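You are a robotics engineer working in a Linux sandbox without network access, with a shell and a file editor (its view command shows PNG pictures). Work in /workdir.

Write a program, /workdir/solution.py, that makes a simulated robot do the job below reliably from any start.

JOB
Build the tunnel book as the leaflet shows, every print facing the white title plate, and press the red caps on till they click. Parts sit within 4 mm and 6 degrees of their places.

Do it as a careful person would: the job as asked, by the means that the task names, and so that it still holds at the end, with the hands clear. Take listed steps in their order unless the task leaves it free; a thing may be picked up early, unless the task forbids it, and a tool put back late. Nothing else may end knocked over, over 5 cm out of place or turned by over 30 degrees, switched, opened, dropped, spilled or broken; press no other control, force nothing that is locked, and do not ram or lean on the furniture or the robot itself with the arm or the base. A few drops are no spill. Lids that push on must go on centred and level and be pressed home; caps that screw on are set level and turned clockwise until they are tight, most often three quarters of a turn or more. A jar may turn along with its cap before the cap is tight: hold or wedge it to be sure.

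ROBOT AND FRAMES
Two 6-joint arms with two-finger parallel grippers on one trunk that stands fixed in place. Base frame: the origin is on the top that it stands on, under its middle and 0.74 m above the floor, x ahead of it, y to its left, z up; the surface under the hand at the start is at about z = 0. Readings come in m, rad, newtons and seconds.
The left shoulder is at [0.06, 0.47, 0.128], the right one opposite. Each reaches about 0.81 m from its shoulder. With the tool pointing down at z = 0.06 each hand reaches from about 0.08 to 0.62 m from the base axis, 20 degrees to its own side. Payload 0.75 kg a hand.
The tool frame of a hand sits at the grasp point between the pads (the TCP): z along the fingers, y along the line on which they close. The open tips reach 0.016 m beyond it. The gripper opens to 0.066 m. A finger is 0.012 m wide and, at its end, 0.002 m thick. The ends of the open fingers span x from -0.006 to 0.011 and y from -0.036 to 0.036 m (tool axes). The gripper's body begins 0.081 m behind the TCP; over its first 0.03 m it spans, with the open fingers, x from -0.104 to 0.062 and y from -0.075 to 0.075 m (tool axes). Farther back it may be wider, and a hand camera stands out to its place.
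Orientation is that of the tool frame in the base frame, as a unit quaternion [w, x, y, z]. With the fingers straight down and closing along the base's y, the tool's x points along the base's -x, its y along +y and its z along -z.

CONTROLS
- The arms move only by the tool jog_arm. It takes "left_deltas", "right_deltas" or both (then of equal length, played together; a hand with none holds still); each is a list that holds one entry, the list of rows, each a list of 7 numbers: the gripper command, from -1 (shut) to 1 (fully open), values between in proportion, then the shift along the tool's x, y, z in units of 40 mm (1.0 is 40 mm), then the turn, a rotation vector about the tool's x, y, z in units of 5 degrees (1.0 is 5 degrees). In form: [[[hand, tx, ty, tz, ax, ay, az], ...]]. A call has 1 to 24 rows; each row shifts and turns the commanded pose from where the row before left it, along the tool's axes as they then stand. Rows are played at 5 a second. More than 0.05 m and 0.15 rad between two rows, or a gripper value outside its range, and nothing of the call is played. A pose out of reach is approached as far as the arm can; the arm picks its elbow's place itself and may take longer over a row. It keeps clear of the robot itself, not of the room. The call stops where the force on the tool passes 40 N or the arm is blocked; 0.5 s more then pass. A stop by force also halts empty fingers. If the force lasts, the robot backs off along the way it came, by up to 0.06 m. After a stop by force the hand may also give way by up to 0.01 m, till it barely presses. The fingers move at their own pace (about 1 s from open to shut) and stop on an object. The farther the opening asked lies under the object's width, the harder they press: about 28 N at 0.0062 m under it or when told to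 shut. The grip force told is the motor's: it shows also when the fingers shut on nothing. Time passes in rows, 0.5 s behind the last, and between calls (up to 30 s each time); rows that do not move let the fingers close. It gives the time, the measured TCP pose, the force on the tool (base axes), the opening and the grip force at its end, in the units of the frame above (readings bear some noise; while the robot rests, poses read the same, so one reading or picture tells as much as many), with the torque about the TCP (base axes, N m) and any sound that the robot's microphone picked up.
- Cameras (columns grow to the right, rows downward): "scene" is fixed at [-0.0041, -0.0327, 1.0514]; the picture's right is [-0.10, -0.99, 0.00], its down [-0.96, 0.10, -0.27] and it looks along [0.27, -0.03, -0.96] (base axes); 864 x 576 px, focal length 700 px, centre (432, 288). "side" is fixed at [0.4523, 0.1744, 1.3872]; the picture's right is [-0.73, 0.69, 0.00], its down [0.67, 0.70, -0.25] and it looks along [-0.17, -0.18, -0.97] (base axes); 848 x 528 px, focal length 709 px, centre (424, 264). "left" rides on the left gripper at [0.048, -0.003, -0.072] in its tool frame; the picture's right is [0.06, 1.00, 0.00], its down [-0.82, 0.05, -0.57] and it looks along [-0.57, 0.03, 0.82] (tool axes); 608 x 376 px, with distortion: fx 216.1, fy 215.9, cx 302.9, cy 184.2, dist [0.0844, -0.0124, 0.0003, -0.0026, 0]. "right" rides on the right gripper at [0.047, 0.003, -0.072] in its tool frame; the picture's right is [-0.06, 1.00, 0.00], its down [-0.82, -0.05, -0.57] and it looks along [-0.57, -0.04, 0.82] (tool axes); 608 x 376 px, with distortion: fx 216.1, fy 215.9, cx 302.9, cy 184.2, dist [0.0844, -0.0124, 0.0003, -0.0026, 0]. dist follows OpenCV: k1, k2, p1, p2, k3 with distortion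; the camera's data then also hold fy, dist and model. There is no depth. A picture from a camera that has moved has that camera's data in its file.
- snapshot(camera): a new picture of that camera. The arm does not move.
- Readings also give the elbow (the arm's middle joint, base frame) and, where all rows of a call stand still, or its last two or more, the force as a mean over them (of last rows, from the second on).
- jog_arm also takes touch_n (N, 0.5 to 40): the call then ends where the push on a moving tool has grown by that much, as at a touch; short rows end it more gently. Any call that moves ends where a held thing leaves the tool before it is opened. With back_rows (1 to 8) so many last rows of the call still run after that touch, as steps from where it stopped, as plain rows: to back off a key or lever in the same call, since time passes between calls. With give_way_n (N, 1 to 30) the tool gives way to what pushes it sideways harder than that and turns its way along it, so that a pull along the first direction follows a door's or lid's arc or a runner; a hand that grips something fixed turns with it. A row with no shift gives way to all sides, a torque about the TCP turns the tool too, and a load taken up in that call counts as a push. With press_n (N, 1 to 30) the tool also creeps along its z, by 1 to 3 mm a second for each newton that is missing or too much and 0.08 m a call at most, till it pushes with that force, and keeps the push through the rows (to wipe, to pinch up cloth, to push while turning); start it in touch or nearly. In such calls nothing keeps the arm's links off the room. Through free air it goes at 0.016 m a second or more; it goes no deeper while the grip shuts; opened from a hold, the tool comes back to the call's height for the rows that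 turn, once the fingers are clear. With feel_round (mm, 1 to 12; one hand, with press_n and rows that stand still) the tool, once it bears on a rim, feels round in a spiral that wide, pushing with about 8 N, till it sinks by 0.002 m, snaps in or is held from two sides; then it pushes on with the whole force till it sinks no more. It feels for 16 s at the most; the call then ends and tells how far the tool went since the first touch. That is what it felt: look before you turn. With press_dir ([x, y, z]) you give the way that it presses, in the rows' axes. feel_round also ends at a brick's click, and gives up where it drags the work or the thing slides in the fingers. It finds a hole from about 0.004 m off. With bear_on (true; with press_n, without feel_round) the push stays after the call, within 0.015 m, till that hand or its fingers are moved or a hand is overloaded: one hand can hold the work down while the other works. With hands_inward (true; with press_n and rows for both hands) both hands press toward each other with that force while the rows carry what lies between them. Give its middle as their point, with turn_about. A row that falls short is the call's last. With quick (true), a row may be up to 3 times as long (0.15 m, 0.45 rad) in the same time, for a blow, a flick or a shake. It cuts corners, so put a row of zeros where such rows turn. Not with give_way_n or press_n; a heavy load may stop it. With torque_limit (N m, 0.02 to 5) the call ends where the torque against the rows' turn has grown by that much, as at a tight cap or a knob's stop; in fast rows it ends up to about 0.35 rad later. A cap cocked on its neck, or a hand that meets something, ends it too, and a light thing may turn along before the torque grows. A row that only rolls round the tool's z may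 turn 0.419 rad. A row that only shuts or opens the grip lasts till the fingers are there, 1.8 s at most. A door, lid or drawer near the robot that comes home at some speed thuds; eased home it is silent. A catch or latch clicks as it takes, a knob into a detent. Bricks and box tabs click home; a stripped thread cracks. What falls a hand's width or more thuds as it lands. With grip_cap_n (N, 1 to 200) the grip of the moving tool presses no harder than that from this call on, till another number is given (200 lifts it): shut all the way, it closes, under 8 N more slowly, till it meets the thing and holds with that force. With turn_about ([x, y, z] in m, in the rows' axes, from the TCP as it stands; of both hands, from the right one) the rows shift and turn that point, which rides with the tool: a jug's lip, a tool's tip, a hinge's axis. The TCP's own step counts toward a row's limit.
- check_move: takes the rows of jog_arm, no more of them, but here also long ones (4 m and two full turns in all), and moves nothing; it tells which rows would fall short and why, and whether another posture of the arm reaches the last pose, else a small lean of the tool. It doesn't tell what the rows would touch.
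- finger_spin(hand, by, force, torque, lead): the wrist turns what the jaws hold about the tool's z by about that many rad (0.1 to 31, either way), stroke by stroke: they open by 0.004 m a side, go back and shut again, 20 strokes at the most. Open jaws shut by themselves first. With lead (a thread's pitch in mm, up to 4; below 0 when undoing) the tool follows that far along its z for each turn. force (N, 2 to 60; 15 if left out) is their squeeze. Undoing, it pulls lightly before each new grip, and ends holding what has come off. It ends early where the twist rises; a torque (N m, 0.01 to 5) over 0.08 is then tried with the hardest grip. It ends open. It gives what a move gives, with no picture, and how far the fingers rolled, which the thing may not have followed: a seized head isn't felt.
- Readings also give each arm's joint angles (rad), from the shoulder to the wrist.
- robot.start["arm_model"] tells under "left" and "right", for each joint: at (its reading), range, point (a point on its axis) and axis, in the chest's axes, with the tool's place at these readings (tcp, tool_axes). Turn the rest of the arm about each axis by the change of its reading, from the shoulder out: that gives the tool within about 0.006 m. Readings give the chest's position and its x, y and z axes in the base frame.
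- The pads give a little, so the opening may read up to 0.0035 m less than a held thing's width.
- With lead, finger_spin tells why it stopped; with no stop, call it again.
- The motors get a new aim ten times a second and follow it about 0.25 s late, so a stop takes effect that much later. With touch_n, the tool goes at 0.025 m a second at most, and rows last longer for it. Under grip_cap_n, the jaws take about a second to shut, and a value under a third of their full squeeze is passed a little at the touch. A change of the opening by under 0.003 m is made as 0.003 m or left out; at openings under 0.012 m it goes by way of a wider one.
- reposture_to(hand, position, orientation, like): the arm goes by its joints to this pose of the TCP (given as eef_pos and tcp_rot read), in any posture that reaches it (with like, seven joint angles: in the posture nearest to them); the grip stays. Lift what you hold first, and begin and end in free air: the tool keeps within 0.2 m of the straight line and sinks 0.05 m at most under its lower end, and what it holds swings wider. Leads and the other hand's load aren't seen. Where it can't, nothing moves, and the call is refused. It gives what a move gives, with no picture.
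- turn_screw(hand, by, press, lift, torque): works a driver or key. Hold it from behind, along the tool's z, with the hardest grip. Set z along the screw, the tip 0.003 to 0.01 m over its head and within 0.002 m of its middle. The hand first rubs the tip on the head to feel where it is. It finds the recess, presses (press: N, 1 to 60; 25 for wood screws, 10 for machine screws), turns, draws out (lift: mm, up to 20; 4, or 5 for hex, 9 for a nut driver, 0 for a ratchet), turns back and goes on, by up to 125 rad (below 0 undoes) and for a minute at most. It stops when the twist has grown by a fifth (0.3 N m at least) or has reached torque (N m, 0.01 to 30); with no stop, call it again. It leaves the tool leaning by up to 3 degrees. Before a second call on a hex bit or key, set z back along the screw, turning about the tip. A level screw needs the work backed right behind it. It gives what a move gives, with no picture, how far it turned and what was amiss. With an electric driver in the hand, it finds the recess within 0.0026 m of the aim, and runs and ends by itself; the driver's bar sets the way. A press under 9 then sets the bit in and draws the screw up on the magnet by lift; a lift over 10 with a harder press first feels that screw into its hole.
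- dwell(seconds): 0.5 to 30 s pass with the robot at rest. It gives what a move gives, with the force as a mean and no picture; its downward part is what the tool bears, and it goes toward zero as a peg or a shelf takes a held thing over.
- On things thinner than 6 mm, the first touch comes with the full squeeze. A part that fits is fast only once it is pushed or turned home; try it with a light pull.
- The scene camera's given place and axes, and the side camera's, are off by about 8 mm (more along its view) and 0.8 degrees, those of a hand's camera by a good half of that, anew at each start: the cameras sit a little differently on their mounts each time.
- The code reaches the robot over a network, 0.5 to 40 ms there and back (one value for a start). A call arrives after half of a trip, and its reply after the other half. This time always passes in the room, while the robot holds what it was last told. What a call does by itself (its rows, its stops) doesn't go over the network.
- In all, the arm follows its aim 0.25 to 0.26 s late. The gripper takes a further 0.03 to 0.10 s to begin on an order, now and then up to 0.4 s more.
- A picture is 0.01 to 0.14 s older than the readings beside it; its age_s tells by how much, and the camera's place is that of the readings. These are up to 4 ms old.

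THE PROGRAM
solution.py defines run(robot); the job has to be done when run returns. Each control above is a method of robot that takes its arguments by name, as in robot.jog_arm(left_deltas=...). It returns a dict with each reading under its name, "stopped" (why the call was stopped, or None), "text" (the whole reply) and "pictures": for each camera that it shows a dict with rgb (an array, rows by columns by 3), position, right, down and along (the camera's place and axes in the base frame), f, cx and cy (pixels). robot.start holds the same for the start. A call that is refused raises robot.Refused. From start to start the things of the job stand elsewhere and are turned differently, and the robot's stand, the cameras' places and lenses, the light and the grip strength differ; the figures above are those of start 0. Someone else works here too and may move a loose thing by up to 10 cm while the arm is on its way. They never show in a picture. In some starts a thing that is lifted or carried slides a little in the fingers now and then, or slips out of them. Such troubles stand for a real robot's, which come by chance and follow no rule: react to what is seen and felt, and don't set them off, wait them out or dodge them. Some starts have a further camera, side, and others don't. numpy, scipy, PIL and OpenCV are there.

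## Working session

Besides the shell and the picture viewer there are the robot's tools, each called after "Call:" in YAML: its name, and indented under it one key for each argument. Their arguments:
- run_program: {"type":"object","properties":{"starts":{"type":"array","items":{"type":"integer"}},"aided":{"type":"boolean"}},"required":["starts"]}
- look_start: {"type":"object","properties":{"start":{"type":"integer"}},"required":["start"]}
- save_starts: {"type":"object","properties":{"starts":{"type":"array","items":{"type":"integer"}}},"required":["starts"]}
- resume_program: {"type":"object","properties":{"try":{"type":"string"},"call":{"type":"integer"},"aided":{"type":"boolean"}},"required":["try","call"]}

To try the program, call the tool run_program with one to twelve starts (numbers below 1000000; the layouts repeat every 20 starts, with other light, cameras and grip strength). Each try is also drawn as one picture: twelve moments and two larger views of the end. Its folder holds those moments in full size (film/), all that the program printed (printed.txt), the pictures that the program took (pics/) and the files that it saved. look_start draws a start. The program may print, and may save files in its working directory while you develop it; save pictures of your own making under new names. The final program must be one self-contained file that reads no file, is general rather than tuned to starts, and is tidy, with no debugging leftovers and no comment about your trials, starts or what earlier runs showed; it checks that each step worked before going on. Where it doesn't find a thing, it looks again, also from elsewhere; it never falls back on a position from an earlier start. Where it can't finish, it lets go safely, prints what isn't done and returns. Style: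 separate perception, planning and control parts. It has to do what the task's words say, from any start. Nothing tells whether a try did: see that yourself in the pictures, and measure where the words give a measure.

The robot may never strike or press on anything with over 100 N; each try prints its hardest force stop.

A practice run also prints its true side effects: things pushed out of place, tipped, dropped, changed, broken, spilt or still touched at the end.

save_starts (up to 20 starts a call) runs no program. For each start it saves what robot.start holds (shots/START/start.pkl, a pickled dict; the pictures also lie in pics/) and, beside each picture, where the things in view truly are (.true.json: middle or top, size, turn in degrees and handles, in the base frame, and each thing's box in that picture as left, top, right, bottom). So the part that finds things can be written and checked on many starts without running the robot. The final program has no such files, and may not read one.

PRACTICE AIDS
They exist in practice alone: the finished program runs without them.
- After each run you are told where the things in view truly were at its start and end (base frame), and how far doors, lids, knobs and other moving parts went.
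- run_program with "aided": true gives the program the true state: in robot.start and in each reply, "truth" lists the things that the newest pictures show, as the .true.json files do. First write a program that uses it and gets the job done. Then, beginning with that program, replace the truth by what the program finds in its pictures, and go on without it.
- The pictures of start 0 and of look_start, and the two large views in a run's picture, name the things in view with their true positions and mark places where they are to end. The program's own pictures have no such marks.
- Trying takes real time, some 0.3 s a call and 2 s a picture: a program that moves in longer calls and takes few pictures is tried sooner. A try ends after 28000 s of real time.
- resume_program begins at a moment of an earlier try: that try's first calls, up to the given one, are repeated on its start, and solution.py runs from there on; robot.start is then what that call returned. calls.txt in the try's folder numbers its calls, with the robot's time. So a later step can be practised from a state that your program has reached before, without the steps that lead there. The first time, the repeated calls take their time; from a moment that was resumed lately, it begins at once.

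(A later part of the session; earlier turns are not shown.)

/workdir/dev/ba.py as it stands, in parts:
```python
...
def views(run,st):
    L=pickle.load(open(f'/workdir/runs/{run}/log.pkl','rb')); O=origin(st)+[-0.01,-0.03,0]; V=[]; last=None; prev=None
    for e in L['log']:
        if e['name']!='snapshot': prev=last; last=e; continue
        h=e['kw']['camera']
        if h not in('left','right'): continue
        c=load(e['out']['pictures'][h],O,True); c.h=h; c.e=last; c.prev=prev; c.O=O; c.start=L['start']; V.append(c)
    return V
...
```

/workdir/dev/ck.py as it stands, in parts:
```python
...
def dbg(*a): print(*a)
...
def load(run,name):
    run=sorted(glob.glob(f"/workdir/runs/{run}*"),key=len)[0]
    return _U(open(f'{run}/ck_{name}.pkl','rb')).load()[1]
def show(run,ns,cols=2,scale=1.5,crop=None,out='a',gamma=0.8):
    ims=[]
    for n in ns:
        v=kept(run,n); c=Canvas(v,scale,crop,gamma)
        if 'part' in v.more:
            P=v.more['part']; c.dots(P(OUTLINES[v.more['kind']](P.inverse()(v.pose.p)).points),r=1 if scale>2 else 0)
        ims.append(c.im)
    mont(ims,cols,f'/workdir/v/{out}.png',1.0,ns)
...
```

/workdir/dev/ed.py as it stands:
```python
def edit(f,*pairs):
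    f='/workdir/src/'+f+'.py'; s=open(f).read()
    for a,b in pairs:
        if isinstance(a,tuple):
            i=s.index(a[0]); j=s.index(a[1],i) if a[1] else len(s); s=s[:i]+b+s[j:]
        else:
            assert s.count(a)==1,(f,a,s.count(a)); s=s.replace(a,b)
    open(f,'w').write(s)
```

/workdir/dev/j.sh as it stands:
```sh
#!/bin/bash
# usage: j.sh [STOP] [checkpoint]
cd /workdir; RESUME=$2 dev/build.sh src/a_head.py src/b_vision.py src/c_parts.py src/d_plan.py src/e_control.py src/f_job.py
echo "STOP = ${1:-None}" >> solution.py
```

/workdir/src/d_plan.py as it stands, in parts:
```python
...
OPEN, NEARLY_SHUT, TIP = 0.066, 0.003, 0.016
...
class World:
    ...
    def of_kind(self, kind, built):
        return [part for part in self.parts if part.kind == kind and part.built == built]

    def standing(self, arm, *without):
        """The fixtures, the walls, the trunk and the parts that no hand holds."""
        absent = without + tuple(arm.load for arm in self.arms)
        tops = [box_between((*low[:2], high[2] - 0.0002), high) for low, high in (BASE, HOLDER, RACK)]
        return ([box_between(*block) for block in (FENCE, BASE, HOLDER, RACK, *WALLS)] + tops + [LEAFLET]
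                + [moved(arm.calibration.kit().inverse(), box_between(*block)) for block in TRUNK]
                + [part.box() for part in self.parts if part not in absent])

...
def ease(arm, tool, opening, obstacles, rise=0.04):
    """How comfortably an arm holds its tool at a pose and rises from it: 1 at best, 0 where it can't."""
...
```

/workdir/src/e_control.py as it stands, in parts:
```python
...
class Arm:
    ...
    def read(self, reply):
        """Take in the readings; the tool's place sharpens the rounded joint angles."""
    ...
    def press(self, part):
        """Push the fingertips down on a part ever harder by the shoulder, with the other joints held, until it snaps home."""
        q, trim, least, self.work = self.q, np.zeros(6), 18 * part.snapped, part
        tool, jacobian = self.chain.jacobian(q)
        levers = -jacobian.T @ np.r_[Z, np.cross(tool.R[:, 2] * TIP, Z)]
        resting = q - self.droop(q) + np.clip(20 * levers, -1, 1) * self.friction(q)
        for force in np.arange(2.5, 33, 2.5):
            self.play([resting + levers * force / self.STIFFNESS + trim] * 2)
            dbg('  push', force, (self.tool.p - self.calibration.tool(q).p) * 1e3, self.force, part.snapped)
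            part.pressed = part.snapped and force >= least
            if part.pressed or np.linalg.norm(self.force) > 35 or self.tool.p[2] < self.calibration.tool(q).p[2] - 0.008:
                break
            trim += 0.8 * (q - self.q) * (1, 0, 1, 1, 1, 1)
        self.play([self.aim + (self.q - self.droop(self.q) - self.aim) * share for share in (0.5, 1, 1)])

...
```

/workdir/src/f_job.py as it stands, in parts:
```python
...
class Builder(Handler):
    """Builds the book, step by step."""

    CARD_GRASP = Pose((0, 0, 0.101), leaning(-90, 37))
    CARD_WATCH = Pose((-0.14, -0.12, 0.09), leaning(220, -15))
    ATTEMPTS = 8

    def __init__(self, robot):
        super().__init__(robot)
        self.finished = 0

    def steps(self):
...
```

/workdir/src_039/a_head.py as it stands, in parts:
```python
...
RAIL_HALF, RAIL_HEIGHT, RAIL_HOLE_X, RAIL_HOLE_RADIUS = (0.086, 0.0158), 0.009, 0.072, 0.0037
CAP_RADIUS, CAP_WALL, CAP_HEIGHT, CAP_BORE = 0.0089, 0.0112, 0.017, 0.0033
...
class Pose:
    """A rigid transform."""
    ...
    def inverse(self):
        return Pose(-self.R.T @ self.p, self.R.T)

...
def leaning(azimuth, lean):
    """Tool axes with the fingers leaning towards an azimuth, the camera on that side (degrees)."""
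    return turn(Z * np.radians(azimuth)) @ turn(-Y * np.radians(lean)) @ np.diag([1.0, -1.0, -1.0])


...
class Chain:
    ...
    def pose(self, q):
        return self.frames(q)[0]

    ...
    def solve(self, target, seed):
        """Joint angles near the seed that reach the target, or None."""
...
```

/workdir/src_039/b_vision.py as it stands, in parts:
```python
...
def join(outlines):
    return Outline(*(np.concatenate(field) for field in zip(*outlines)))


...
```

```bash
cd /workdir && cat > dev/t_overlap.py <<'E'
exec(open('/workdir/dev/ck.py').read())
import sys
K=sys.argv[1]; top={'rail':RAIL_HEIGHT,'cap':CAP_WALL}[K]
for d in sorted(sum([glob.glob(f'/workdir/runs/{p}*') for p in sys.argv[2:]],[])):
    V=pickle.load(open(d+'/views.pkl','rb')); out=[]; last=-99
    L=open(d+'/dbg.txt').read().split('\n')
    grips=[int(l[1:].split()[0]) for l in L if ' gripped ' in l]
    for n in sorted(V):
        v=V[n]
        if 'tool' in v and v['kind']==K:
            g=Pose(*v['part']).inverse()@Pose(*v['tool'])
            z=g([(-0.006,0,TIP),(0.006,0,TIP)])[:,2]
            k=max(x for x in grips if x<n)
            if k!=last: out.append(f'| L{np.degrees(np.arccos(-g.R[2,2])):.0f}')
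            last=k; out.append(f'{(top-z.min())*1e3:.1f}')
    if out: print(d[-11:],*out,'LOST' if any('LOST' in l for l in L) else '')
E
python3 dev/t_overlap.py rail 037 038 039 040 | cut -c1-200
```

```text
037_start11 | L1 6.7 6.3 | L1 7.5 | L14 8.1 
037_start13 | L1 6.8 6.7 | L15 6.1 | L20 9.5 9.1 
037_start14 | L0 6.4 6.4 | L29 7.5 | L15 7.9 
037_start15 | L14 8.2 4.9 5.3 5.9 6.0 | L30 7.3 | L15 8.2 LOST
037_start16 | L1 5.7 5.7 
037_start17 | L0 7.6 7.6 | L15 6.7 | L15 7.2 
037_start18 | L1 7.7 7.6 | L15 7.9 | L16 5.9 
/037_start4 | L1 6.9 6.6 | L30 6.0 6.0 | L33 9.5 9.5 | L13 4.6 4.6 4.2 
/037_start7 | L0 7.4 7.6 | L15 6.9 | L15 6.3 
/037_start9 | L1 9.2 9.2 | L1 7.4 7.3 | L14 7.7 | L14 8.0 
/038_start0 | L1 7.8 8.1 
/038_start1 | L0 7.5 7.4 
038_start11 | L1 8.0 7.6 | L14 4.4 | L15 6.2 5.9 6.1 
038_start12 | L0 7.4 7.7 
038_start19 | L1 8.4 8.5 
/038_start2 | L0 6.8 6.7 | L14 5.2 | L15 6.4 
/038_start3 | L1 8.0 7.8 | L16 9.2 | L15 7.8 | L15 6.6 
/038_start4 | L1 5.6 5.2 
/038_start5 | L0 8.7 8.4 | L15 7.1 | L15 7.0 
/038_start6 | L0 8.5 8.9 
/038_start7 | L1 6.9 7.2 | L15 6.9 | L15 7.7 
/038_start8 | L1 7.8 7.8 
039_start20 | L1 7.6 8.1 | L15 7.7 7.6 | L15 8.4 8.1 
039_start21 | L0 7.4 7.5 | L15 7.6 7.7 | L15 9.8 9.9 
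039_start24 | L1 6.0 5.8 | L1 2.2 2.5 | L15 7.2 6.7 
039_start26 | L0 7.4 7.5 | L16 6.4 6.8 | L15 8.6 8.5 
039_start28 | L1 8.9 8.7 | L15 8.5 8.5 | L15 8.2 8.6 
039_start30 | L0 8.1 8.0 | L1 6.7 6.9 | L14 7.2 7.9 
039_start32 | L1 7.6 7.9 | L15 6.3 6.5 | L16 7.2 7.2 
039_start34 | L0 8.4 8.2 
039_start35 | L1 8.3 8.3 | L15 7.0 7.0 | L15 7.3 7.4 
039_start36 | L1 6.9 4.2 
039_start38 | L0 8.3 8.3 | L15 7.4 7.0 | L14 8.8 9.0 
039_start39 | L1 7.6 7.3 | L15 8.3 8.2 | L15 8.8 8.6 
040_start42 | L1 8.6 8.4 | L15 6.3 6.3 | L15 8.1 8.2 
040_start43 | L1 8.2 8.2 | L15 9.6 9.2 | L14 9.7 9.0 
040_start44 | L1 7.0 2.5 | L29 6.7 7.1 | L29 7.5 7.4 | L14 7.6 7.5 
040_start45 | L0 9.0 9.0 | L1 7.4 7.3 LOST
040_start47 | L1 7.8 3.6 | L16 7.0 7.2 | L14 8.7 8.6 
040_start49 | L1 7.8 7.7 | L14 6.4 6.4 | L15 9.7 9.6 
040_start50 | L1 7.6 7.8 | L0 6.4 7.0 | L14 7.5 6.6 
040_start51 | L0 9.3 9.3 | L1 7.8 7.8 | L15 7.1 8.3 | L15 8.7 8.7 
040_start53 | L0 7.9 7.8 | L16 6.2 6.3 | L14 8.6 8.7 
040_start54 | L0 7.2 7.3 | L1 6.9 7.0 | L14 8.3 8.4 
040_start56 | L1 8.5 8.2 | L0 6.6 6.4 | L15 7.3 7.4 
040_start57 | L0 8.3 8.3 | L15 8.7 8.4 | L14 10.0 9.3 
```

```bash
cd /workdir && f(){ awk -v a=$2 -v b=$3 '{n=substr($1,2)+0} n>=a && n<=b' runs/$1/dbg.txt | grep -v -E "CHECKPOINT| base |  go " | sed 's/  */ /g' | awk '/tap /{gsub(/.*tap /,""); printf "%s ",$0; t=1; next} {if(t)print ""; t=0; print}' | cut -c1-260; }; f 040_start56 262 330; echo; f 040_start54 272 345
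```

```text
[264 408s] settled 3 [-0.3 -1.1 0.7]
[265 410s] settled 0 [-0.3 0.3 -0.5]
[266 411s] gripped 2.20
[271 418s] in hand 74 88 [ -1.6 -2.7 1. -47.7 13.1 -3.5] at [-54.4 -5. 72.1]
[272 420s] settled 0 [ 0.6 -0.9 0.1 1. -0.9 0.1]
[-51.3 48.6 39.4] [-52.6 49. 39.3] 
[275 424s] peck [ 2.4 -6.6 -2.7 2.6 -4.3 13. ]
[276 425s] deeper [ 3.3 -10.5 -4.5 3.1 -7.9 12.8]
[277 426s] TROUBLE a card didn't find its slot
[277 426s] STEP 12 the black card 1
[280 428s] in hand 72 89 [-0.1 4.7 -2.1 73. -0.7 -1.5] at [-51.5 -0.5 68.6]
[281 430s] settled 0 [0. 0.4 0.1 0.5 0.4 0.3]
[-54. 52.3 39.1] 
[283 432s] peck [ 0.8 -3.4 -2.9 0.9 -1.1 12.7]
[284 433s] deeper [ 0.9 -7.5 -4.9 0.4 -5. 12. ]
[285 435s] TROUBLE a card didn't find its slot
[285 435s] STEP 12 the black card 2
[288 436s] in hand 73 87 [-0.1 4.6 0.7 31.7 1.4 1.2] at [-52.2 1.5 71. ]
[289 438s] settled 0 [-0.2 0.8 0.1 -0.2 0.8 -0.3]
[-54. 51.3 39.2] 
[291 440s] peck [ 1. -4.3 -2.8 1. -2. 12.9]
[292 441s] deeper [ 0.7 -8.1 -4.7 0.6 -5.6 12.2]
[293 443s] TROUBLE a card didn't find its slot
[293 443s] STEP 12 the black card 3
[296 444s] in hand 71 87 [ 0.5 3.8 0.2 28.9 -4.9 0.7] at [-51.3 -0.3 71.6]
[297 446s] settled 0 [-0.1 -0.9 -0.1 -0.6 -0.9 -0.3]
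[-53.5 51.6 39. ] 
[299 448s] peck [ 1.5 -4. -3. 1.7 -1.7 12.3]
[300 450s] deeper [ 2.4 -7.2 -4.5 2.3 -4.8 11.9]
[301 451s] TROUBLE a card didn't find its slot
[301 451s] STEP 12 the black card 4
[304 452s] in hand 70 87 [-0.1 3.1 -0.1 31.1 1. -0.2] at [-52.5 -0.6 71.6]
[306 455s] settled 1 [-0.2 -0.2 -0.6 -0.1 -0.2 -0.6]
[-54.4 52.1 38.8] 
[308 457s] peck [ 0.6 -3.5 -3.2 0.4 -1.1 12.5]
[309 458s] deeper [ 0.3 -6.2 -4.6 0.2 -3.7 12.4]
[310 460s] TROUBLE a card didn't find its slot
[310 460s] STEP 12 the black card 5
[313 461s] in hand 74 88 [ 2.1 5.5 0.2 64.3 -20.3 -8. ] at [-51.7 3.1 70. ]
[315 464s] settled 1 [ 0.5 -1.2 1. 0.2 -1.1 1.7]
[-55.6 53.4 37.3] 
[317 466s] peck [-0.6 -2.2 -4.7 -1.1 -0.1 9.7]
[318 467s] deeper [-0.5 -3.6 -8.4 -0.6 -1.4 6.3]
[319 469s] dragged [-1.2 0.4 -8.1 -1.6 2.6 6.4]
[320 471s] level [ 0.3 1.1 -12.3 0.4 2.3 -12.5]
[322 471s] in hand 76 87 [ -2.3 -4.7 -1.4 -33.3 21.1 5.8] at [-57. -2.9 28.2]
[322 471s] seen [ -2.3 -3.6 -15.6 -1.6 -2.3 -12.1]
[324 474s] settled 1 [ 0.6 -0.5 1.3]
[325 475s] down [ 1.4 -1.4 -14.8 1.2 -0.2 -14.3]
[328 477s] confirm black 46 49 [-0.3 0.4 -0.4 2.2 2.5 -2.2] False
[328 477s] STEP 13 pillar 1 0
[328 477s] allot pillar [-100]
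[328 477s] shift right pillar [ -20. -150. 18.] [-185. -192.3 0.5] [0. 0. 1.] 0.93

[272 412s] settled 1 [1. 0.3 0. ]
[273 413s] gripped 2.20
[278 421s] in hand 70 75 [-1.1 -0.7 -0.4 -1.7 8.7 0.1] at [-55.5 -4.6 70.3]
[279 422s] settled 0 [ 0.1 1.1 0.1 -0.1 1.1 0.1]
[-51.7 52.7 41.2] [-53.6 53.5 41.3] [-54.5 52.2 40.1] [-54.6 53.5 40. ] [-55.5 54.1 38.2] 
[285 430s] peck [-0.5 -1.5 -3.8 -0.5 0.7 11.5]
[286 432s] deeper [-0.1 -4.6 -5.2 0.3 -2.1 11.6]
[287 433s] TROUBLE a card didn't find its slot
[287 433s] STEP 12 the black card 1
[290 435s] in hand 68 73 [-0.1 5.5 -0.2 59.2 -0.1 -0.2] at [-50.7 1.4 72.2]
[292 437s] settled 1 [-0.5 0.2 -0.8 -0.6 0.2 -0.6]
[-52.7 50.4 40.9] [-55.1 50.1 38.9] 
[295 441s] peck [ 0.4 -5.4 -3.1 0.1 -3.2 12.2]
[296 442s] deeper [ 0.1 -5.9 -8.3 -0.3 -3.7 6.9]
[297 444s] dragged [-1.1 0.5 -8. -1.5 2.8 7.7]
[298 446s] level [ 3.4 -2.4 -5.3 4.1 -1.2 -3.6]
[300 446s] in hand 71 78 [-3.9 0.5 0.3 0.5 40.4 0.3] at [-55.7 -1.4 37.8]
[300 446s] seen [-0.6 -2. -5. 0.2 -0.7 -3.4]
[301 448s] TROUBLE a card didn't enter its slot
[301 448s] STEP 12 the black card 2
[304 450s] in hand 71 76 [ 2.8 0.1 -0.1 4.7 -27.1 3.9] at [-49. -3. 69.7]
[305 451s] settled 0 [0.5 0.3 0.1 0.6 0.3 0.2]
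[-54.5 53.7 37. ] 
[307 453s] peck [ 0.5 -1.9 -5. 0.8 0.2 9.3]
[308 454s] deeper [ 0.3 -3.8 -8.1 0.7 -1.7 6. ]
[309 456s] dragged [-1. -0.2 -8.6 -1.1 2. 6.4]
[310 459s] level [ 2.5 -1.8 -5.4 3.2 -0.5 -3.5]
[312 459s] in hand 71 78 [-2.7 0.3 0.5 0.4 27.1 4.3] at [-54.9 -0.9 38.1]
[312 459s] seen [-0.5 -1.5 -4.9 0.7 -0.3 -3. ]
[313 460s] TROUBLE a card didn't enter its slot
[313 460s] STEP 12 the black card 3
[316 462s] in hand 66 74 [ -0. -2.5 -0.4 -30. -0.4 -5.8] at [-51.4 -6.8 69.7]
[318 465s] settled 1 [-0.3 -0.8 0.4 0.4 -0.8 0.6]
[-55.4 52. 40.1] [-56.1 51.8 39.7] [-56.4 52.3 39.7] [-57.3 52.5 39.1] 
[323 472s] peck [-2.3 -3.1 -2.9 -2.3 -1. 11.1]
[324 473s] deeper [-2.8 -5.5 -4.6 -3.2 -3.3 10.1]
[325 474s] TROUBLE a card didn't find its slot
[325 474s] STEP 12 the black card 4
[328 476s] in hand 70 74 [ 5.2 6.8 0.3 72.4 -52.7 3.6] at [-48.2 4.9 71.4]
[329 478s] settled 0 [-0.4 0.7 1.1 -0.5 0.7 1.1]
[-54.7 54.6 36.2] 
[331 480s] peck [ 0.5 -0.9 -5.8 0.7 1.2 8.4]
[332 481s] deeper [ 0.8 -0.1 -9.5 1.1 1.9 3.8]
[333 483s] dragged [ 0.1 1.1 -8.3 0.1 3.2 5.7]
[334 485s] level [ 2.3 1.3 -11.6 2.6 2.5 -11.5]
[336 485s] in hand 68 74 [ -2.5 -2.5 -0.1 -24. 25.1 3.4] at [-55.4 -0.6 30.3]
[336 485s] seen [ -0.4 -1.2 -13. 0.3 0. -10.3]
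[337 487s] settled 0 [0.1 0.4 0. ]
[338 487s] down [ -0.5 -0.9 -13.9 -0.1 0.3 -13.8]
[341 490s] confirm black 45 48 [-0.4 -0.3 0.2 -7. 2. 9. ] False
[341 490s] STEP 13 pillar 1 0
[341 490s] allot pillar [-100]
[341 490s] shift right pillar [ -20. -150. 18.] [-225. 168.6 0.5] [0. 0. 1.] 0.93
```

```bash
cd /workdir && cat > dev/t_cardstat.py <<'E'
import glob,re,sys,numpy as np
np.set_printoptions(precision=1,suppress=True,linewidth=200)
R=[]
def arr(l,k=0): return np.array(re.findall(r'\[([-\d. e]+)\]',l[l.index(']')+1:])[k].split(),float)
for d in sorted(sum([glob.glob(f'/workdir/runs/{p}*') for p in sys.argv[1:]],[])):
    r=None
    for l in open(d+'/dbg.txt'):
        if 'STEP' in l:
            s=int(l.split()[3]); r=dict(run=d[-11:],slot=s-7,att=int(l.split()[-1]),taps=[],hand=[],near=int(d.split('start')[1])%20 in (4,10,14,16),bad='') if 7<=s<=12 else None
            if r: R.append(r)
        elif r:
            if ' tap ' in l: r['taps'].append(arr(l))
            if 'in hand' in l: r['hand'].append(arr(l))
            for k in ('peck','deeper','dragged','level','seen','  down'):
                if f' {k} ' in l: r[k.strip()]=arr(l)
            if 'TROUBLE' in l: r['bad']=l.split('TROUBLE')[1].strip()[7:]
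if __name__=='__main__':
  for near in (0,1):
    for s in range(6):
        G=[r for r in R if r['near']==near and r['slot']==s and r['att']==0 and r['taps']]
        ms=lambda v:f'{np.mean(v):5.1f}±{np.std(v):.1f}' if len(v) else '-'
        ok=[r for r in G if len(r['hand'])>1]
        print('near' if near else 'far ',s,len(G),'bad',sum(bool(r['bad']) for r in G),'z0',ms([r['taps'][0][2] for r in G if len(r['taps'])>1]),'n',ms([len(r['taps']) for r in G]),'peck x',ms([r['peck'][0] for r in ok]),'y',ms([r['peck'][1] for r in ok]),'z',ms([r['peck'][2] for r in ok]),'drag y',ms([r['dragged'][1] for r in ok]),'lev y',ms([r['level'][1] for r in ok]),'pivot',ms([r['hand'][1][1] for r in ok]))
  for r in R:
    if r['bad'] and r['att']==0: print(r['run'],r['slot'],r['bad'][:13],' '.join(f"{t[0]-55+22*r['slot']:.1f}:{t[2]:.1f}" for t in r['taps']),'deeper',r.get('deeper',np.zeros(3))[:3], r.get('seen',''))
E
python3 dev/t_cardstat.py 038 039 040
```

```text
far  0 27 bad 0 z0  41.8±0.4 n   2.5±1.7 peck x   0.2±0.8 y  -5.1±1.8 z  -4.9±1.1 drag y  -0.7±0.5 lev y   0.6±0.8 pivot  -0.7±0.7
far  1 27 bad 0 z0  41.3±0.4 n   2.7±1.4 peck x  -0.1±0.8 y  -3.6±1.2 z  -5.6±1.3 drag y  -1.1±0.7 lev y   0.7±0.9 pivot  -1.4±0.9
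far  2 27 bad 2 z0  41.1±0.5 n   3.0±2.1 peck x   0.0±1.1 y  -4.0±1.7 z  -5.2±1.5 drag y  -1.0±0.7 lev y   0.6±1.1 pivot  -0.6±2.1
far  3 27 bad 2 z0  40.9±0.3 n   3.6±2.9 peck x  -0.4±1.3 y  -4.2±1.6 z  -5.3±1.2 drag y  -1.0±0.6 lev y   0.4±1.1 pivot  -0.9±2.3
far  4 27 bad 3 z0  40.9±0.4 n   3.0±1.8 peck x  -0.4±1.1 y  -4.4±1.4 z  -4.8±1.0 drag y  -0.3±1.0 lev y   0.8±1.1 pivot  -2.2±1.2
far  5 27 bad 1 z0  41.0±0.4 n   3.9±3.0 peck x  -0.4±1.1 y  -4.8±2.0 z  -4.4±1.1 drag y  -0.2±0.9 lev y   0.5±1.5 pivot  -1.8±2.7
near 0 9 bad 0 z0  41.5±0.2 n   1.4±0.7 peck x   0.6±0.9 y  -3.2±1.1 z  -4.8±0.4 drag y  -0.4±0.7 lev y   0.9±0.8 pivot  -1.2±0.8
near 1 9 bad 0 z0  41.2±0.5 n   2.4±1.6 peck x   0.2±0.9 y  -3.4±0.9 z  -5.1±1.1 drag y  -0.6±0.7 lev y   0.8±0.6 pivot  -1.5±0.5
near 2 9 bad 1 z0  41.2±0.4 n   3.4±3.9 peck x   0.6±0.8 y  -3.6±1.7 z  -5.0±1.5 drag y  -0.6±0.5 lev y   0.8±0.6 pivot  -1.0±1.2
near 3 9 bad 1 z0  41.0±0.4 n   3.3±2.8 peck x  -0.3±0.8 y  -3.4±1.8 z  -5.4±1.0 drag y  -0.8±0.5 lev y   0.6±0.7 pivot  -1.3±0.8
near 4 9 bad 2 z0  40.8±0.2 n   4.1±3.6 peck x  -0.8±0.5 y  -3.2±0.9 z  -5.1±0.7 drag y  -0.2±1.3 lev y   1.2±0.9 pivot  -2.8±1.3
near 5 9 bad 6 z0  40.5±0.7 n   3.7±2.1 peck x  -0.0±0.6 y  -4.0±2.1 z  -4.5±0.9 drag y   0.6±0.8 lev y  -0.2±1.5 pivot  -1.2±1.8
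038_start11 5 didn't enter  2.3:40.9 1.0:40.6 1.1:40.1 -1.3:39.1 deeper [-1.1 -7.6 -4.9] [ 2.8  2.3  4.1  3.7  3.6 -0. ]
/038_start3 4 didn't enter  1.9:40.4 0.0:39.6 -0.1:39.0 deeper [-0.9 -9.  -5.2] [-1.3 -1.1 -0.5 -1.   0.1 -0. ]
/038_start5 2 didn't enter  5.5:41.0 4.1:40.2 2.3:39.8 3.2:39.5 3.1:39.0 deeper [  4.1 -12.4  -4.5] [3.7 4.7 7.1 4.6 6.1 0.3]
/038_start7 3 didn't enter  2.0:40.9 1.0:40.1 0.9:39.8 0.3:39.3 deeper [ 0.7 -7.8 -4.8] [ 5.6  5.2  2.2  6.3  6.6 -3.5]
039_start24 5 didn't find i 0.6:40.9 0.6:40.1 -0.5:39.5 -0.6:39.1 deeper [-0.  -7.  -4.6] 
039_start30 4 didn't find i 3.8:41.0 4.0:40.9 4.2:41.8 3.1:40.9 2.1:40.8 1.3:40.3 0.9:40.5 -0.2:39.6 -2.1:40.6 4.1:40.4 4.3:40.0 3.0:39.8 2.0:39.2 deeper [ 2.2 -9.3 -5.4] 
039_start35 3 didn't find i 6.0:40.3 5.2:40.1 4.8:39.3 deeper [  5.2 -11.2  -3.9] 
039_start36 5 wasn't grippe 4.3:40.9 4.1:40.9 3.5:40.8 3.0:40.8 1.4:40.6 1.1:40.5 -0.2:39.5 -0.8:38.6 deeper [-1.3 -7.6 -9.4] [-0.6 -2.2 -5.3 -0.3 -1.  -3.6]
040_start43 4 didn't find i 3.9:40.5 3.8:40.4 3.8:39.8 2.5:39.4 0.8:39.0 deeper [  1.6 -10.   -5. ] 
040_start44 2 didn't find i 2.9:40.9 1.4:40.5 -0.3:37.8 deeper [ 1.  -2.9 -5. ] 
040_start44 3 didn't find i 3.9:41.7 2.7:41.4 4.1:41.2 1.6:41.1 1.2:40.7 0.8:40.7 0.3:40.1 -0.5:39.7 -0.5:39.0 deeper [ 2.1 -9.6 -4.7] 
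040_start44 5 didn't find i 3.3:41.0 2.8:40.6 1.7:40.1 3.8:39.4 deeper [ 5.4 -9.4 -3.8] 
040_start45 2 didn't find i 2.8:40.2 2.3:40.0 1.4:39.1 deeper [ 1.9 -8.4 -4.5] 
040_start50 5 didn't enter  -0.1:36.3 deeper [-0.6 -5.3 -9. ] [-0.8 -2.2 -6.4 -0.1 -0.9 -3.2]
040_start53 4 didn't find i 2.7:40.9 2.4:40.4 2.0:39.7 1.0:39.3 deeper [ 0.8 -9.7 -4.7] 
040_start54 4 didn't find i 1.5:40.7 2.8:39.6 0.6:39.5 0.7:38.9 deeper [  0.5 -10.4  -4.6] 
040_start54 5 didn't find i 3.3:41.2 1.4:41.3 0.5:40.1 0.4:40.0 -0.5:38.2 deeper [-0.1 -4.6 -5.2] 
040_start56 5 didn't find i 3.7:39.4 2.4:39.3 deeper [  3.3 -10.5  -4.5] 
```

```bash
cd /workdir && cat > /tmp/a.py <<'E'
exec(open('/workdir/dev/ck.py').read())
run='040_start56'
L=open(f'/workdir/runs/{run}/dbg.txt').read().split('\n'); ns=[]; want=False
for l in L:
    if 'STEP' in l: want='card 0' in l
    if want and 'in hand' in l: ns.append(int(l[1:].split()[0])); want=False
print(ns); show(run,ns,3,1.6,(150,0,450,250))
for r in ('040_start56','040_start42','040_start43'):
  B=load(r,7); a=B.left
  for lean in (37,32):
    for dy in (0,0.015,0.025):
        g=Pose((0,dy,0.101),leaning(-90,lean))
        print(r,lean,dy,[round(ease(a,p.pose@g,0.02,B.world.standing(a,p)),2) for p in B.world.of_kind('card',False)],np.round(a.calibration.solve(B.world.of_kind('card',False)[0].pose@g),2))
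print(a.chain.low,a.chain.high)
E
python3 /tmp/a.py
```

```text
[140, 164, 188, 213, 244, 271]
040_start56 37 0 [1.0, 1.0, 1.0, 1.0, 1.0, 1.0] [ 0.6  -0.53  2.58  0.79  0.83  1.79]
040_start56 37 0.015 [1.0, 1.0, 1.0, 1.0, 1.0, 1.0] [ 0.52 -0.57  2.6   0.79  0.89  1.73]
040_start56 37 0.025 [1.0, 1.0, 1.0, 1.0, 1.0, 1.0] [ 0.47 -0.59  2.61  0.79  0.93  1.69]
040_start56 32 0 [1.0, 1.0, 1.0, 1.0, 1.0, 1.0] [ 0.67 -0.52  2.53  0.64  0.84  1.95]
040_start56 32 0.015 [1.0, 1.0, 1.0, 1.0, 1.0, 1.0] [ 0.6  -0.55  2.56  0.65  0.89  1.89]
040_start56 32 0.025 [1.0, 1.0, 1.0, 1.0, 1.0, 1.0] [ 0.55 -0.58  2.57  0.66  0.92  1.85]
040_start42 37 0 [1.0, 1.0, 1.0, 1.0, 1.0, 1.0] [ 0.82 -0.15  2.27  0.76  0.65  1.82]
040_start42 37 0.015 [1.0, 1.0, 1.0, 1.0, 1.0, 1.0] [ 0.78 -0.19  2.3   0.77  0.67  1.78]
040_start42 37 0.025 [1.0, 1.0, 1.0, 1.0, 1.0, 1.0] [ 0.75 -0.21  2.33  0.78  0.69  1.75]
040_start42 32 0 [1.0, 1.0, 1.0, 1.0, 1.0, 1.0] [ 0.85 -0.14  2.21  0.59  0.7   1.99]
040_start42 32 0.015 [1.0, 1.0, 1.0, 1.0, 1.0, 1.0] [ 0.81 -0.17  2.25  0.6   0.71  1.95]
040_start42 32 0.025 [1.0, 1.0, 1.0, 1.0, 1.0, 1.0] [ 0.79 -0.2   2.27  0.61  0.73  1.92]
040_start43 37 0 [1.0, 1.0, 1.0, 1.0, 1.0, 1.0] [ 0.55 -0.34  2.44  0.66  0.86  1.64]
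040_start43 37 0.015 [1.0, 1.0, 1.0, 1.0, 1.0, 1.0] [ 0.48 -0.36  2.47  0.66  0.9   1.59]
040_start43 37 0.025 [1.0, 1.0, 1.0, 1.0, 1.0, 1.0] [ 0.44 -0.38  2.48  0.66  0.93  1.56]
040_start43 32 0 [1.0, 1.0, 1.0, 1.0, 1.0, 1.0] [ 0.6  -0.33  2.4   0.52  0.87  1.8 ]
040_start43 32 0.015 [1.0, 1.0, 1.0, 1.0, 1.0, 1.0] [ 0.54 -0.36  2.42  0.52  0.9   1.75]
040_start43 32 0.025 [1.0, 1.0, 1.0, 1.0, 1.0, 1.0] [ 0.5  -0.37  2.44  0.53  0.93  1.71]
[-3.05 -1.82  0.03 -3.05 -1.83 -3.05] [3.05 1.22 3.11 3.05 2.2  3.05]
```

View /workdir/v/a.png

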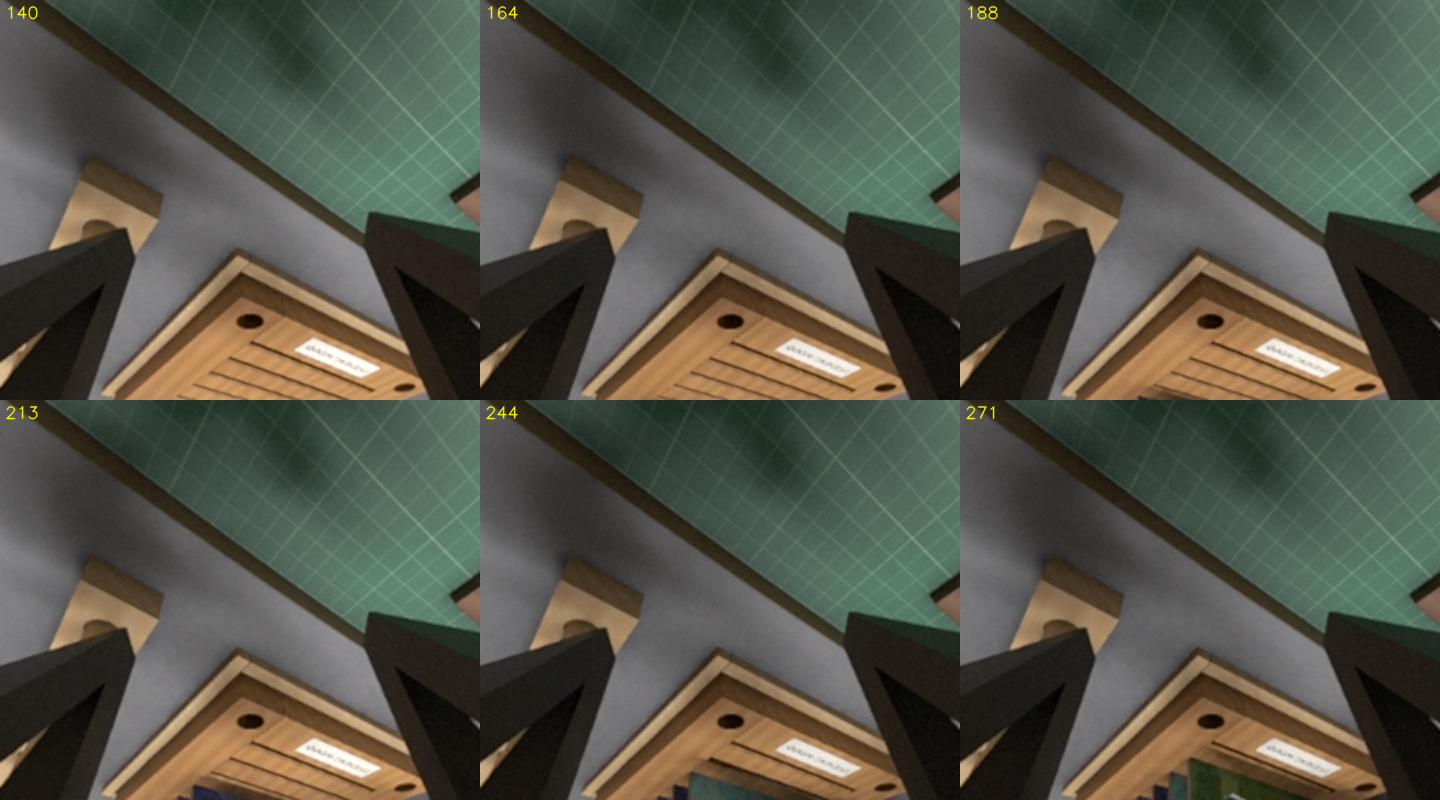

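```bash
cd /workdir && cat > /tmp/a.py <<'E'
exec(open('/workdir/dev/ck.py').read())
run='040_start56'
ims=[cv2.imread(f'runs/{run}/im/{n:04d}.png')[176:376,170:470] for n in (164,213,244,271)]
ims+= [cv2.imread(f'runs/{run}/im/{n:04d}.png')[176:376,150:450] for n in (270,)]+[cv2.imread(f'runs/{run}/im/{n:04d}.png')[176:376,170:470] for n in (328,)]
im=np.vstack([np.hstack(ims[:3]),np.hstack(ims[3:])]); im=(255*(im/255.)**0.7).astype(np.uint8)
cv2.imwrite('v/a.png',cv2.resize(im,None,fx=1.3,fy=1.3))
E
python3 /tmp/a.py
```

```text
(no output)
```

View /workdir/v/a.png

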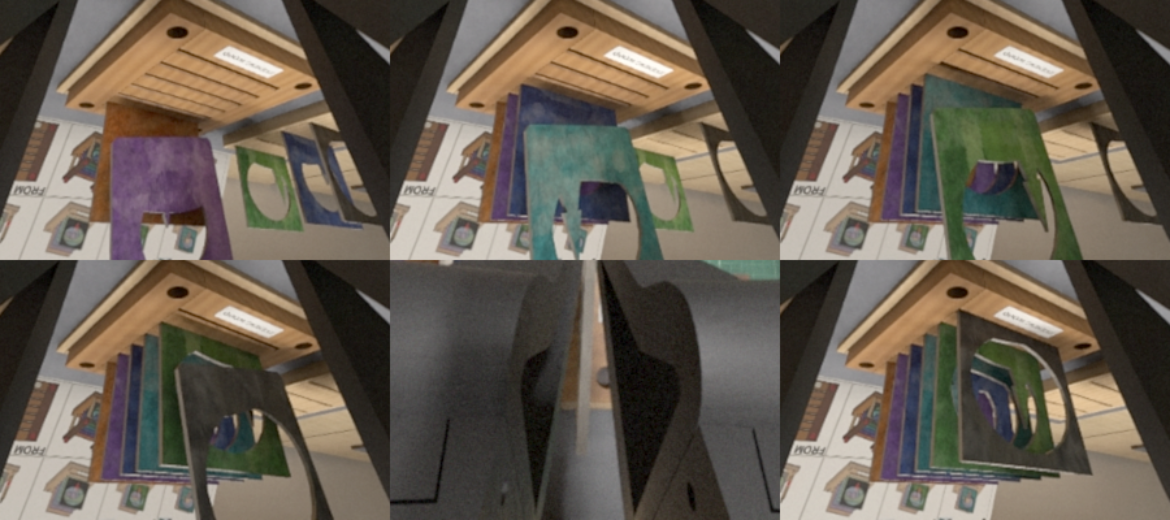

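```bash
cd /workdir && cat > dev/f.sh <<'E'
#!/bin/bash
# f.sh run from to [exclude-regex]
awk -v a=$2 -v b=$3 '{n=substr($1,2)+0} n>=a && n<=b' /workdir/runs/$1/dbg.txt | grep -v -E "CHECKPOINT| base |${4:-zzz}" | sed -E 's/  */ /g; s/^\[([0-9]+) [0-9]+s\]/\1/' | awk '/ (tap|down) \[[^ ]* ?[^ ]+ [^ ]+ [^ ]+ ?\]/{sub(/^[0-9]+ (tap|down) /,""); printf "%s ",$0; t=1; next} {if(t)print ""; t=0; print}' | cut -c1-220
E
chmod +x dev/f.sh; dev/f.sh 040_start49 618 665 "settled"; dev/f.sh 040_start43 412 445 "settled| go "; dev/f.sh 040_start53 352 384 "settled| go ";  dev/f.sh 040_start54 475 528 "settled| go "
```

```text
624 cap at [-0.3 0.8 2.1] False
627 confirm cap 48 48 [-0.3 0.3 2. -2.3 -5.3 -0.9] False
627 go right [ 72. -66.9 199.5] 5
633 push 2.50 [-0.2 -0.5 -1.2] [11.4 15.9 19.8] False
634 push 5.00 [-2.7 -0.4 -1.9] [ -8. -12.4 6.3] False
635 push 7.50 [-2.3 0.3 -2. ] [-10.4 -15.4 8.2] False
636 push 10.00 [-1.5 1.4 -2.1] [-4.4 -7.2 16.9] False
638 TROUBLE the right arm stopped: stopped in row 2 (right hand): the force on the tool passed its limit at 40 N (the readings are from after the stop); the commanded pose is now the measured one
638 STEP 21 cap 3 1
638 go right [ 72. -66.9 199.5] 5
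643 push 2.50 [-0.3 -0.3 -0.5] [ 4.4 7.4 13.4] True
644 push 5.00 [-2.3 -1.4 -0.8] [ -9.3 -14.5 7.8] True
645 push 7.50 [-0.4 1.4 -1.1] [ 6.5 9.9 23.8] True
647 TROUBLE the right arm stopped: stopped in row 2 (right hand): the force on the tool passed its limit at 40 N (the readings are from after the stop); the commanded pose is now the measured one
647 STEP 21 cap 3 2
647 go right [ 72. -66.9 199.5] 5
653 push 2.50 [-0.7 -0.8 -2.2] [-1.6 -2.5 7.5] True
654 push 5.00 [-1.5 -0.3 -2.5] [ 0.8 0.1 13.2] True
655 push 7.50 [-2.3 1. -2.8] [ 4.6 6.1 19.9] True
656 push 10.00 [-3. 0.4 -2.8] [ -9.8 -13.6 11.1] True
657 push 12.50 [-2.3 1.2 -3.1] [-14.3 -19.3 10.1] True
658 push 15.00 [-0.7 3. -3.5] [10.6 14.5 35.2] True
660 TROUBLE the right arm stopped: stopped in row 2 (right hand): the force on the tool passed its limit at 40 N (the readings are from after the stop); the commanded pose is now the measured one
660 STEP 21 cap 3 3
660 go right [ 72. -66.9 199.5] 3
665 push 2.50 [-1.2 0.3 -0.6] [-6.3 -9.4 6.2] True
[ 70.8 -78. 45.9] [ 70.8 -78.4 44. ] [ 70.4 -78.4 41.8] [ 70.9 -79.1 40.8] [ 70.9 -79. 40.8] 
420 in hand 53 76 [ 0.3 -1.1 1.2 -18. -2.7 2.1] at [ 71.2 -80.1 42. ]
423 hole 30 30 [ 1.4 -0.9 0.1]
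426 dragged [ 0.8 -0.6 0. ] [ 2.5 -2.3 -0.1]
427 upright [ 2.5 0.4 -1.7]
428 TROUBLE a pillar didn't enter its hole
428 STEP 15 pillar 3 1
430 in hand 64 77 [ 0.4 -3. 2.3 -63.2 -4.5 7.6] at [ 73.8 -77.2 71.6]
[ 69.8 -75.7 48. ] [ 69.9 -75.7 48.1] [ 70. -75.9 47. ] [ 69.8 -75.9 46.2] [ 69.4 -76. 42.5] [ 69.6 -75.8 42.4] [ 69.6 -75.8 42.5] 
441 in hand 59 77 [-0.1 0.6 -0.5 12.4 2. -1.4] at [ 69.5 -75.3 42. ]
444 hole 30 30 [ 1.2 -1.2 0.1]
[-74.3 77.2 48.1] [-74.5 77.7 45.9] [-74.6 78. 44.5] [-74.9 78.3 42.1] [-74.9 78.3 41.6] [-75. 78.2 41.6] 
358 in hand 65 81 [-0.1 0.4 0.4 7.2 2.1 -0.1] at [-75.1 78.5 42. ]
361 hole 23 26 [1. 1.3 0. ]
365 dragged [0.9 0.5 0. ] [ 1.4 -0.4 0.5]
366 upright [-0.2 -1.8 -3.5]
367 TROUBLE a pillar didn't enter its hole
367 STEP 14 pillar 2 1
369 in hand 59 85 [ 0.5 -1.6 -0.7 -29.2 -11.3 2.1] at [-73. 74.6 66.5]
[-73.7 74.1 48.3] [-73. 74.8 46. ] [-73.5 75.4 44.5] [-73.6 75.4 43.8] [-74.2 75.1 42.5] [-74. 75.1 41.1] [-73.9 74.9 41.1] [-73.6 74.6 41.1] 
380 in hand 61 74 [-0.2 0.9 1. 7.8 2.2 -0.3] at [-73.8 75.5 42.1]
383 hole 22 26 [1.2 1.6 0. ]
[ 73.1 -76.1 47.2] [ 73.4 -76.7 45. ] [ 73. -76.9 43.3] [ 72.9 -77.1 42.1] [ 72.3 -76.8 39.4] [ 72.1 -76.6 39. ] [ 72. -76.2 39.2] 
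482 in hand 56 69 [ 0.8 -1.5 2.8 -20.4 -9.7 -1.9] at [ 72.7 -77.6 42.1]
485 hole 24 30 [ 0.8 -1. 0.1]
489 dragged [ 0.8 -0.6 0. ] [ 0.2 -0. -0.3]
490 upright [ 1.3 -0.5 -1.5]
491 TROUBLE a pillar didn't enter its hole
491 STEP 15 pillar 3 1
493 in hand 59 65 [ 0.5 -1.9 2. -19.6 -6.4 -1.2] at [ 72.5 -78.1 69.1]
[ 71. -77.3 46.3] [ 71.1 -78.1 44.9] [ 70.3 -78.7 42.6] [ 70.6 -78.5 42.5] [ 70.6 -78.4 42.5] 
501 in hand 57 67 [-0.1 0.4 -0.5 2.4 0.1 -0.4] at [ 70.4 -78. 42. ]
504 hole 26 30 [ 1.1 -1.5 0.1]
507 dragged [ 0.8 -0.6 0. ] [-0.5 0.7 0.2]
508 upright [-0.6 1.8 -2.2]
509 TROUBLE a pillar didn't enter its hole
509 STEP 15 pillar 3 2
511 in hand 63 66 [ 0.2 -0.8 0.9 -4.9 -1.3 0. ] at [ 72.9 -77.9 68. ]
[ 69.3 -76.7 47.3] [ 68.7 -76.9 44.2] [ 68.3 -76.5 43.8] [ 68.1 -76.5 43. ] [ 68.1 -76.5 43. ] 
519 in hand 58 67 [-0.2 0.9 -1. 5.8 0.5 -0.8] at [ 67.8 -75.6 42. ]
522 hole 18 30 [ 0.8 -2.6 0.1]
525 dragged [ 0.8 -0.6 0. ] [-1.7 1.7 -2.1]
526 upright [ -0.6 1.2 -11. ]
527 lowered [ -1. 1.2 -15.3]
```

```bash
cd /workdir && cat > dev/t_push2.py <<'E'
import glob,re,sys,numpy as np,collections
G=collections.defaultdict(list)
for d in sorted(sum([glob.glob(f'/workdir/runs/{p}*') for p in sys.argv[1:]],[])):
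    cur=None
    for l in open(d+'/dbg.txt'):
        if '  go ' in l:
            p=np.array(l[l.rindex('[')+1:l.rindex(']')].split(),float); key=(int(np.sign(p[0])),int(np.sign(p[1]))); cur=None
        if 'confirm cap' in l: pre=l.split()[-1]=='True'
        if ' push ' in l:
            if cur is None: cur=[]; G[key].append((pre,cur))
            a=[np.array(x.split(),float) for x in re.findall(r'\[([-\d. e]+)\]',l[l.index('push'):])]
            cur.append((float(l.split()[3]),*a,l.split()[-1]=='True'))
for k,v in G.items():
    print(k,len(v))
    print('  force',*[f"{c[-1][0]:.0f}{'p' if pre else ''}{'' if c[-1][3] else '!'}" for pre,c in v])
    print('  maxF ',*[f"{max(np.linalg.norm(x[2]) for x in c):.0f}" for pre,c in v])
    print('  drift',*[f"{max(np.linalg.norm(x[1][:2]) for x in c):.0f}" for pre,c in v])
E
python3 dev/t_push2.py 039 040
```

```text
(1, 1) 21
  force 8 8 8 10 8 5 10 5 5 8 10 8 8 5 8 5 8 10 8 8 5
  maxF  17 21 15 21 24 30 21 23 19 24 27 24 16 14 22 29 19 22 23 18 28
  drift 2 1 2 1 2 1 2 3 1 1 4 3 1 1 2 2 1 1 1 1 1
(-1, 1) 21
  force 10 8 10 5 8 8 8 5 10 8 8 10 10 10 10 8 8 8 10 5 5
  maxF  16 22 18 20 19 21 24 27 21 20 28 20 23 19 26 14 16 21 16 19 16
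  drift 1 1 1 1 1 1 0 1 2 1 1 2 0 1 1 1 1 1 1 1 0
(1, -1) 24
  force 8 8 8 5 8 10 8 8 8 10 10 8 8 8 10! 8 15 20 8 10 12 2 10 8
  maxF  18 17 17 27 18 22 19 18 25 23 20 35 24 16 28 27 40 40 22 27 21 27 17 32
  drift 1 2 1 3 2 0 3 0 3 1 2 3 1 1 3 3 3 2 1 3 2 1 1 3
(-1, -1) 21
  force 10 8 10 8 8 8 8 10 10 8 10 8 8 10 10 8 5 10 10 8 5
  maxF  27 20 17 20 27 14 20 18 17 21 21 16 16 16 23 21 19 17 21 18 19
  drift 1 1 2 1 2 1 1 2 1 1 1 1 1 2 1 0 1 1 1 0 1
```

```bash
cd /workdir && cp -r src src_040 && cat > /tmp/e.py <<'E'
exec(open('/workdir/dev/ed.py').read())
edit('e_control',('18 * part.snapped','12.5 * part.snapped'),('trim += 0.8 *','trim += 0.6 *'))
edit('f_job',('CARD_GRASP = Pose((0, 0, 0.101)','CARD_GRASP = Pose((0, 0.032, 0.101)'))
E
python3 /tmp/e.py && dev/j.sh 13
```

```text
(no output)
```

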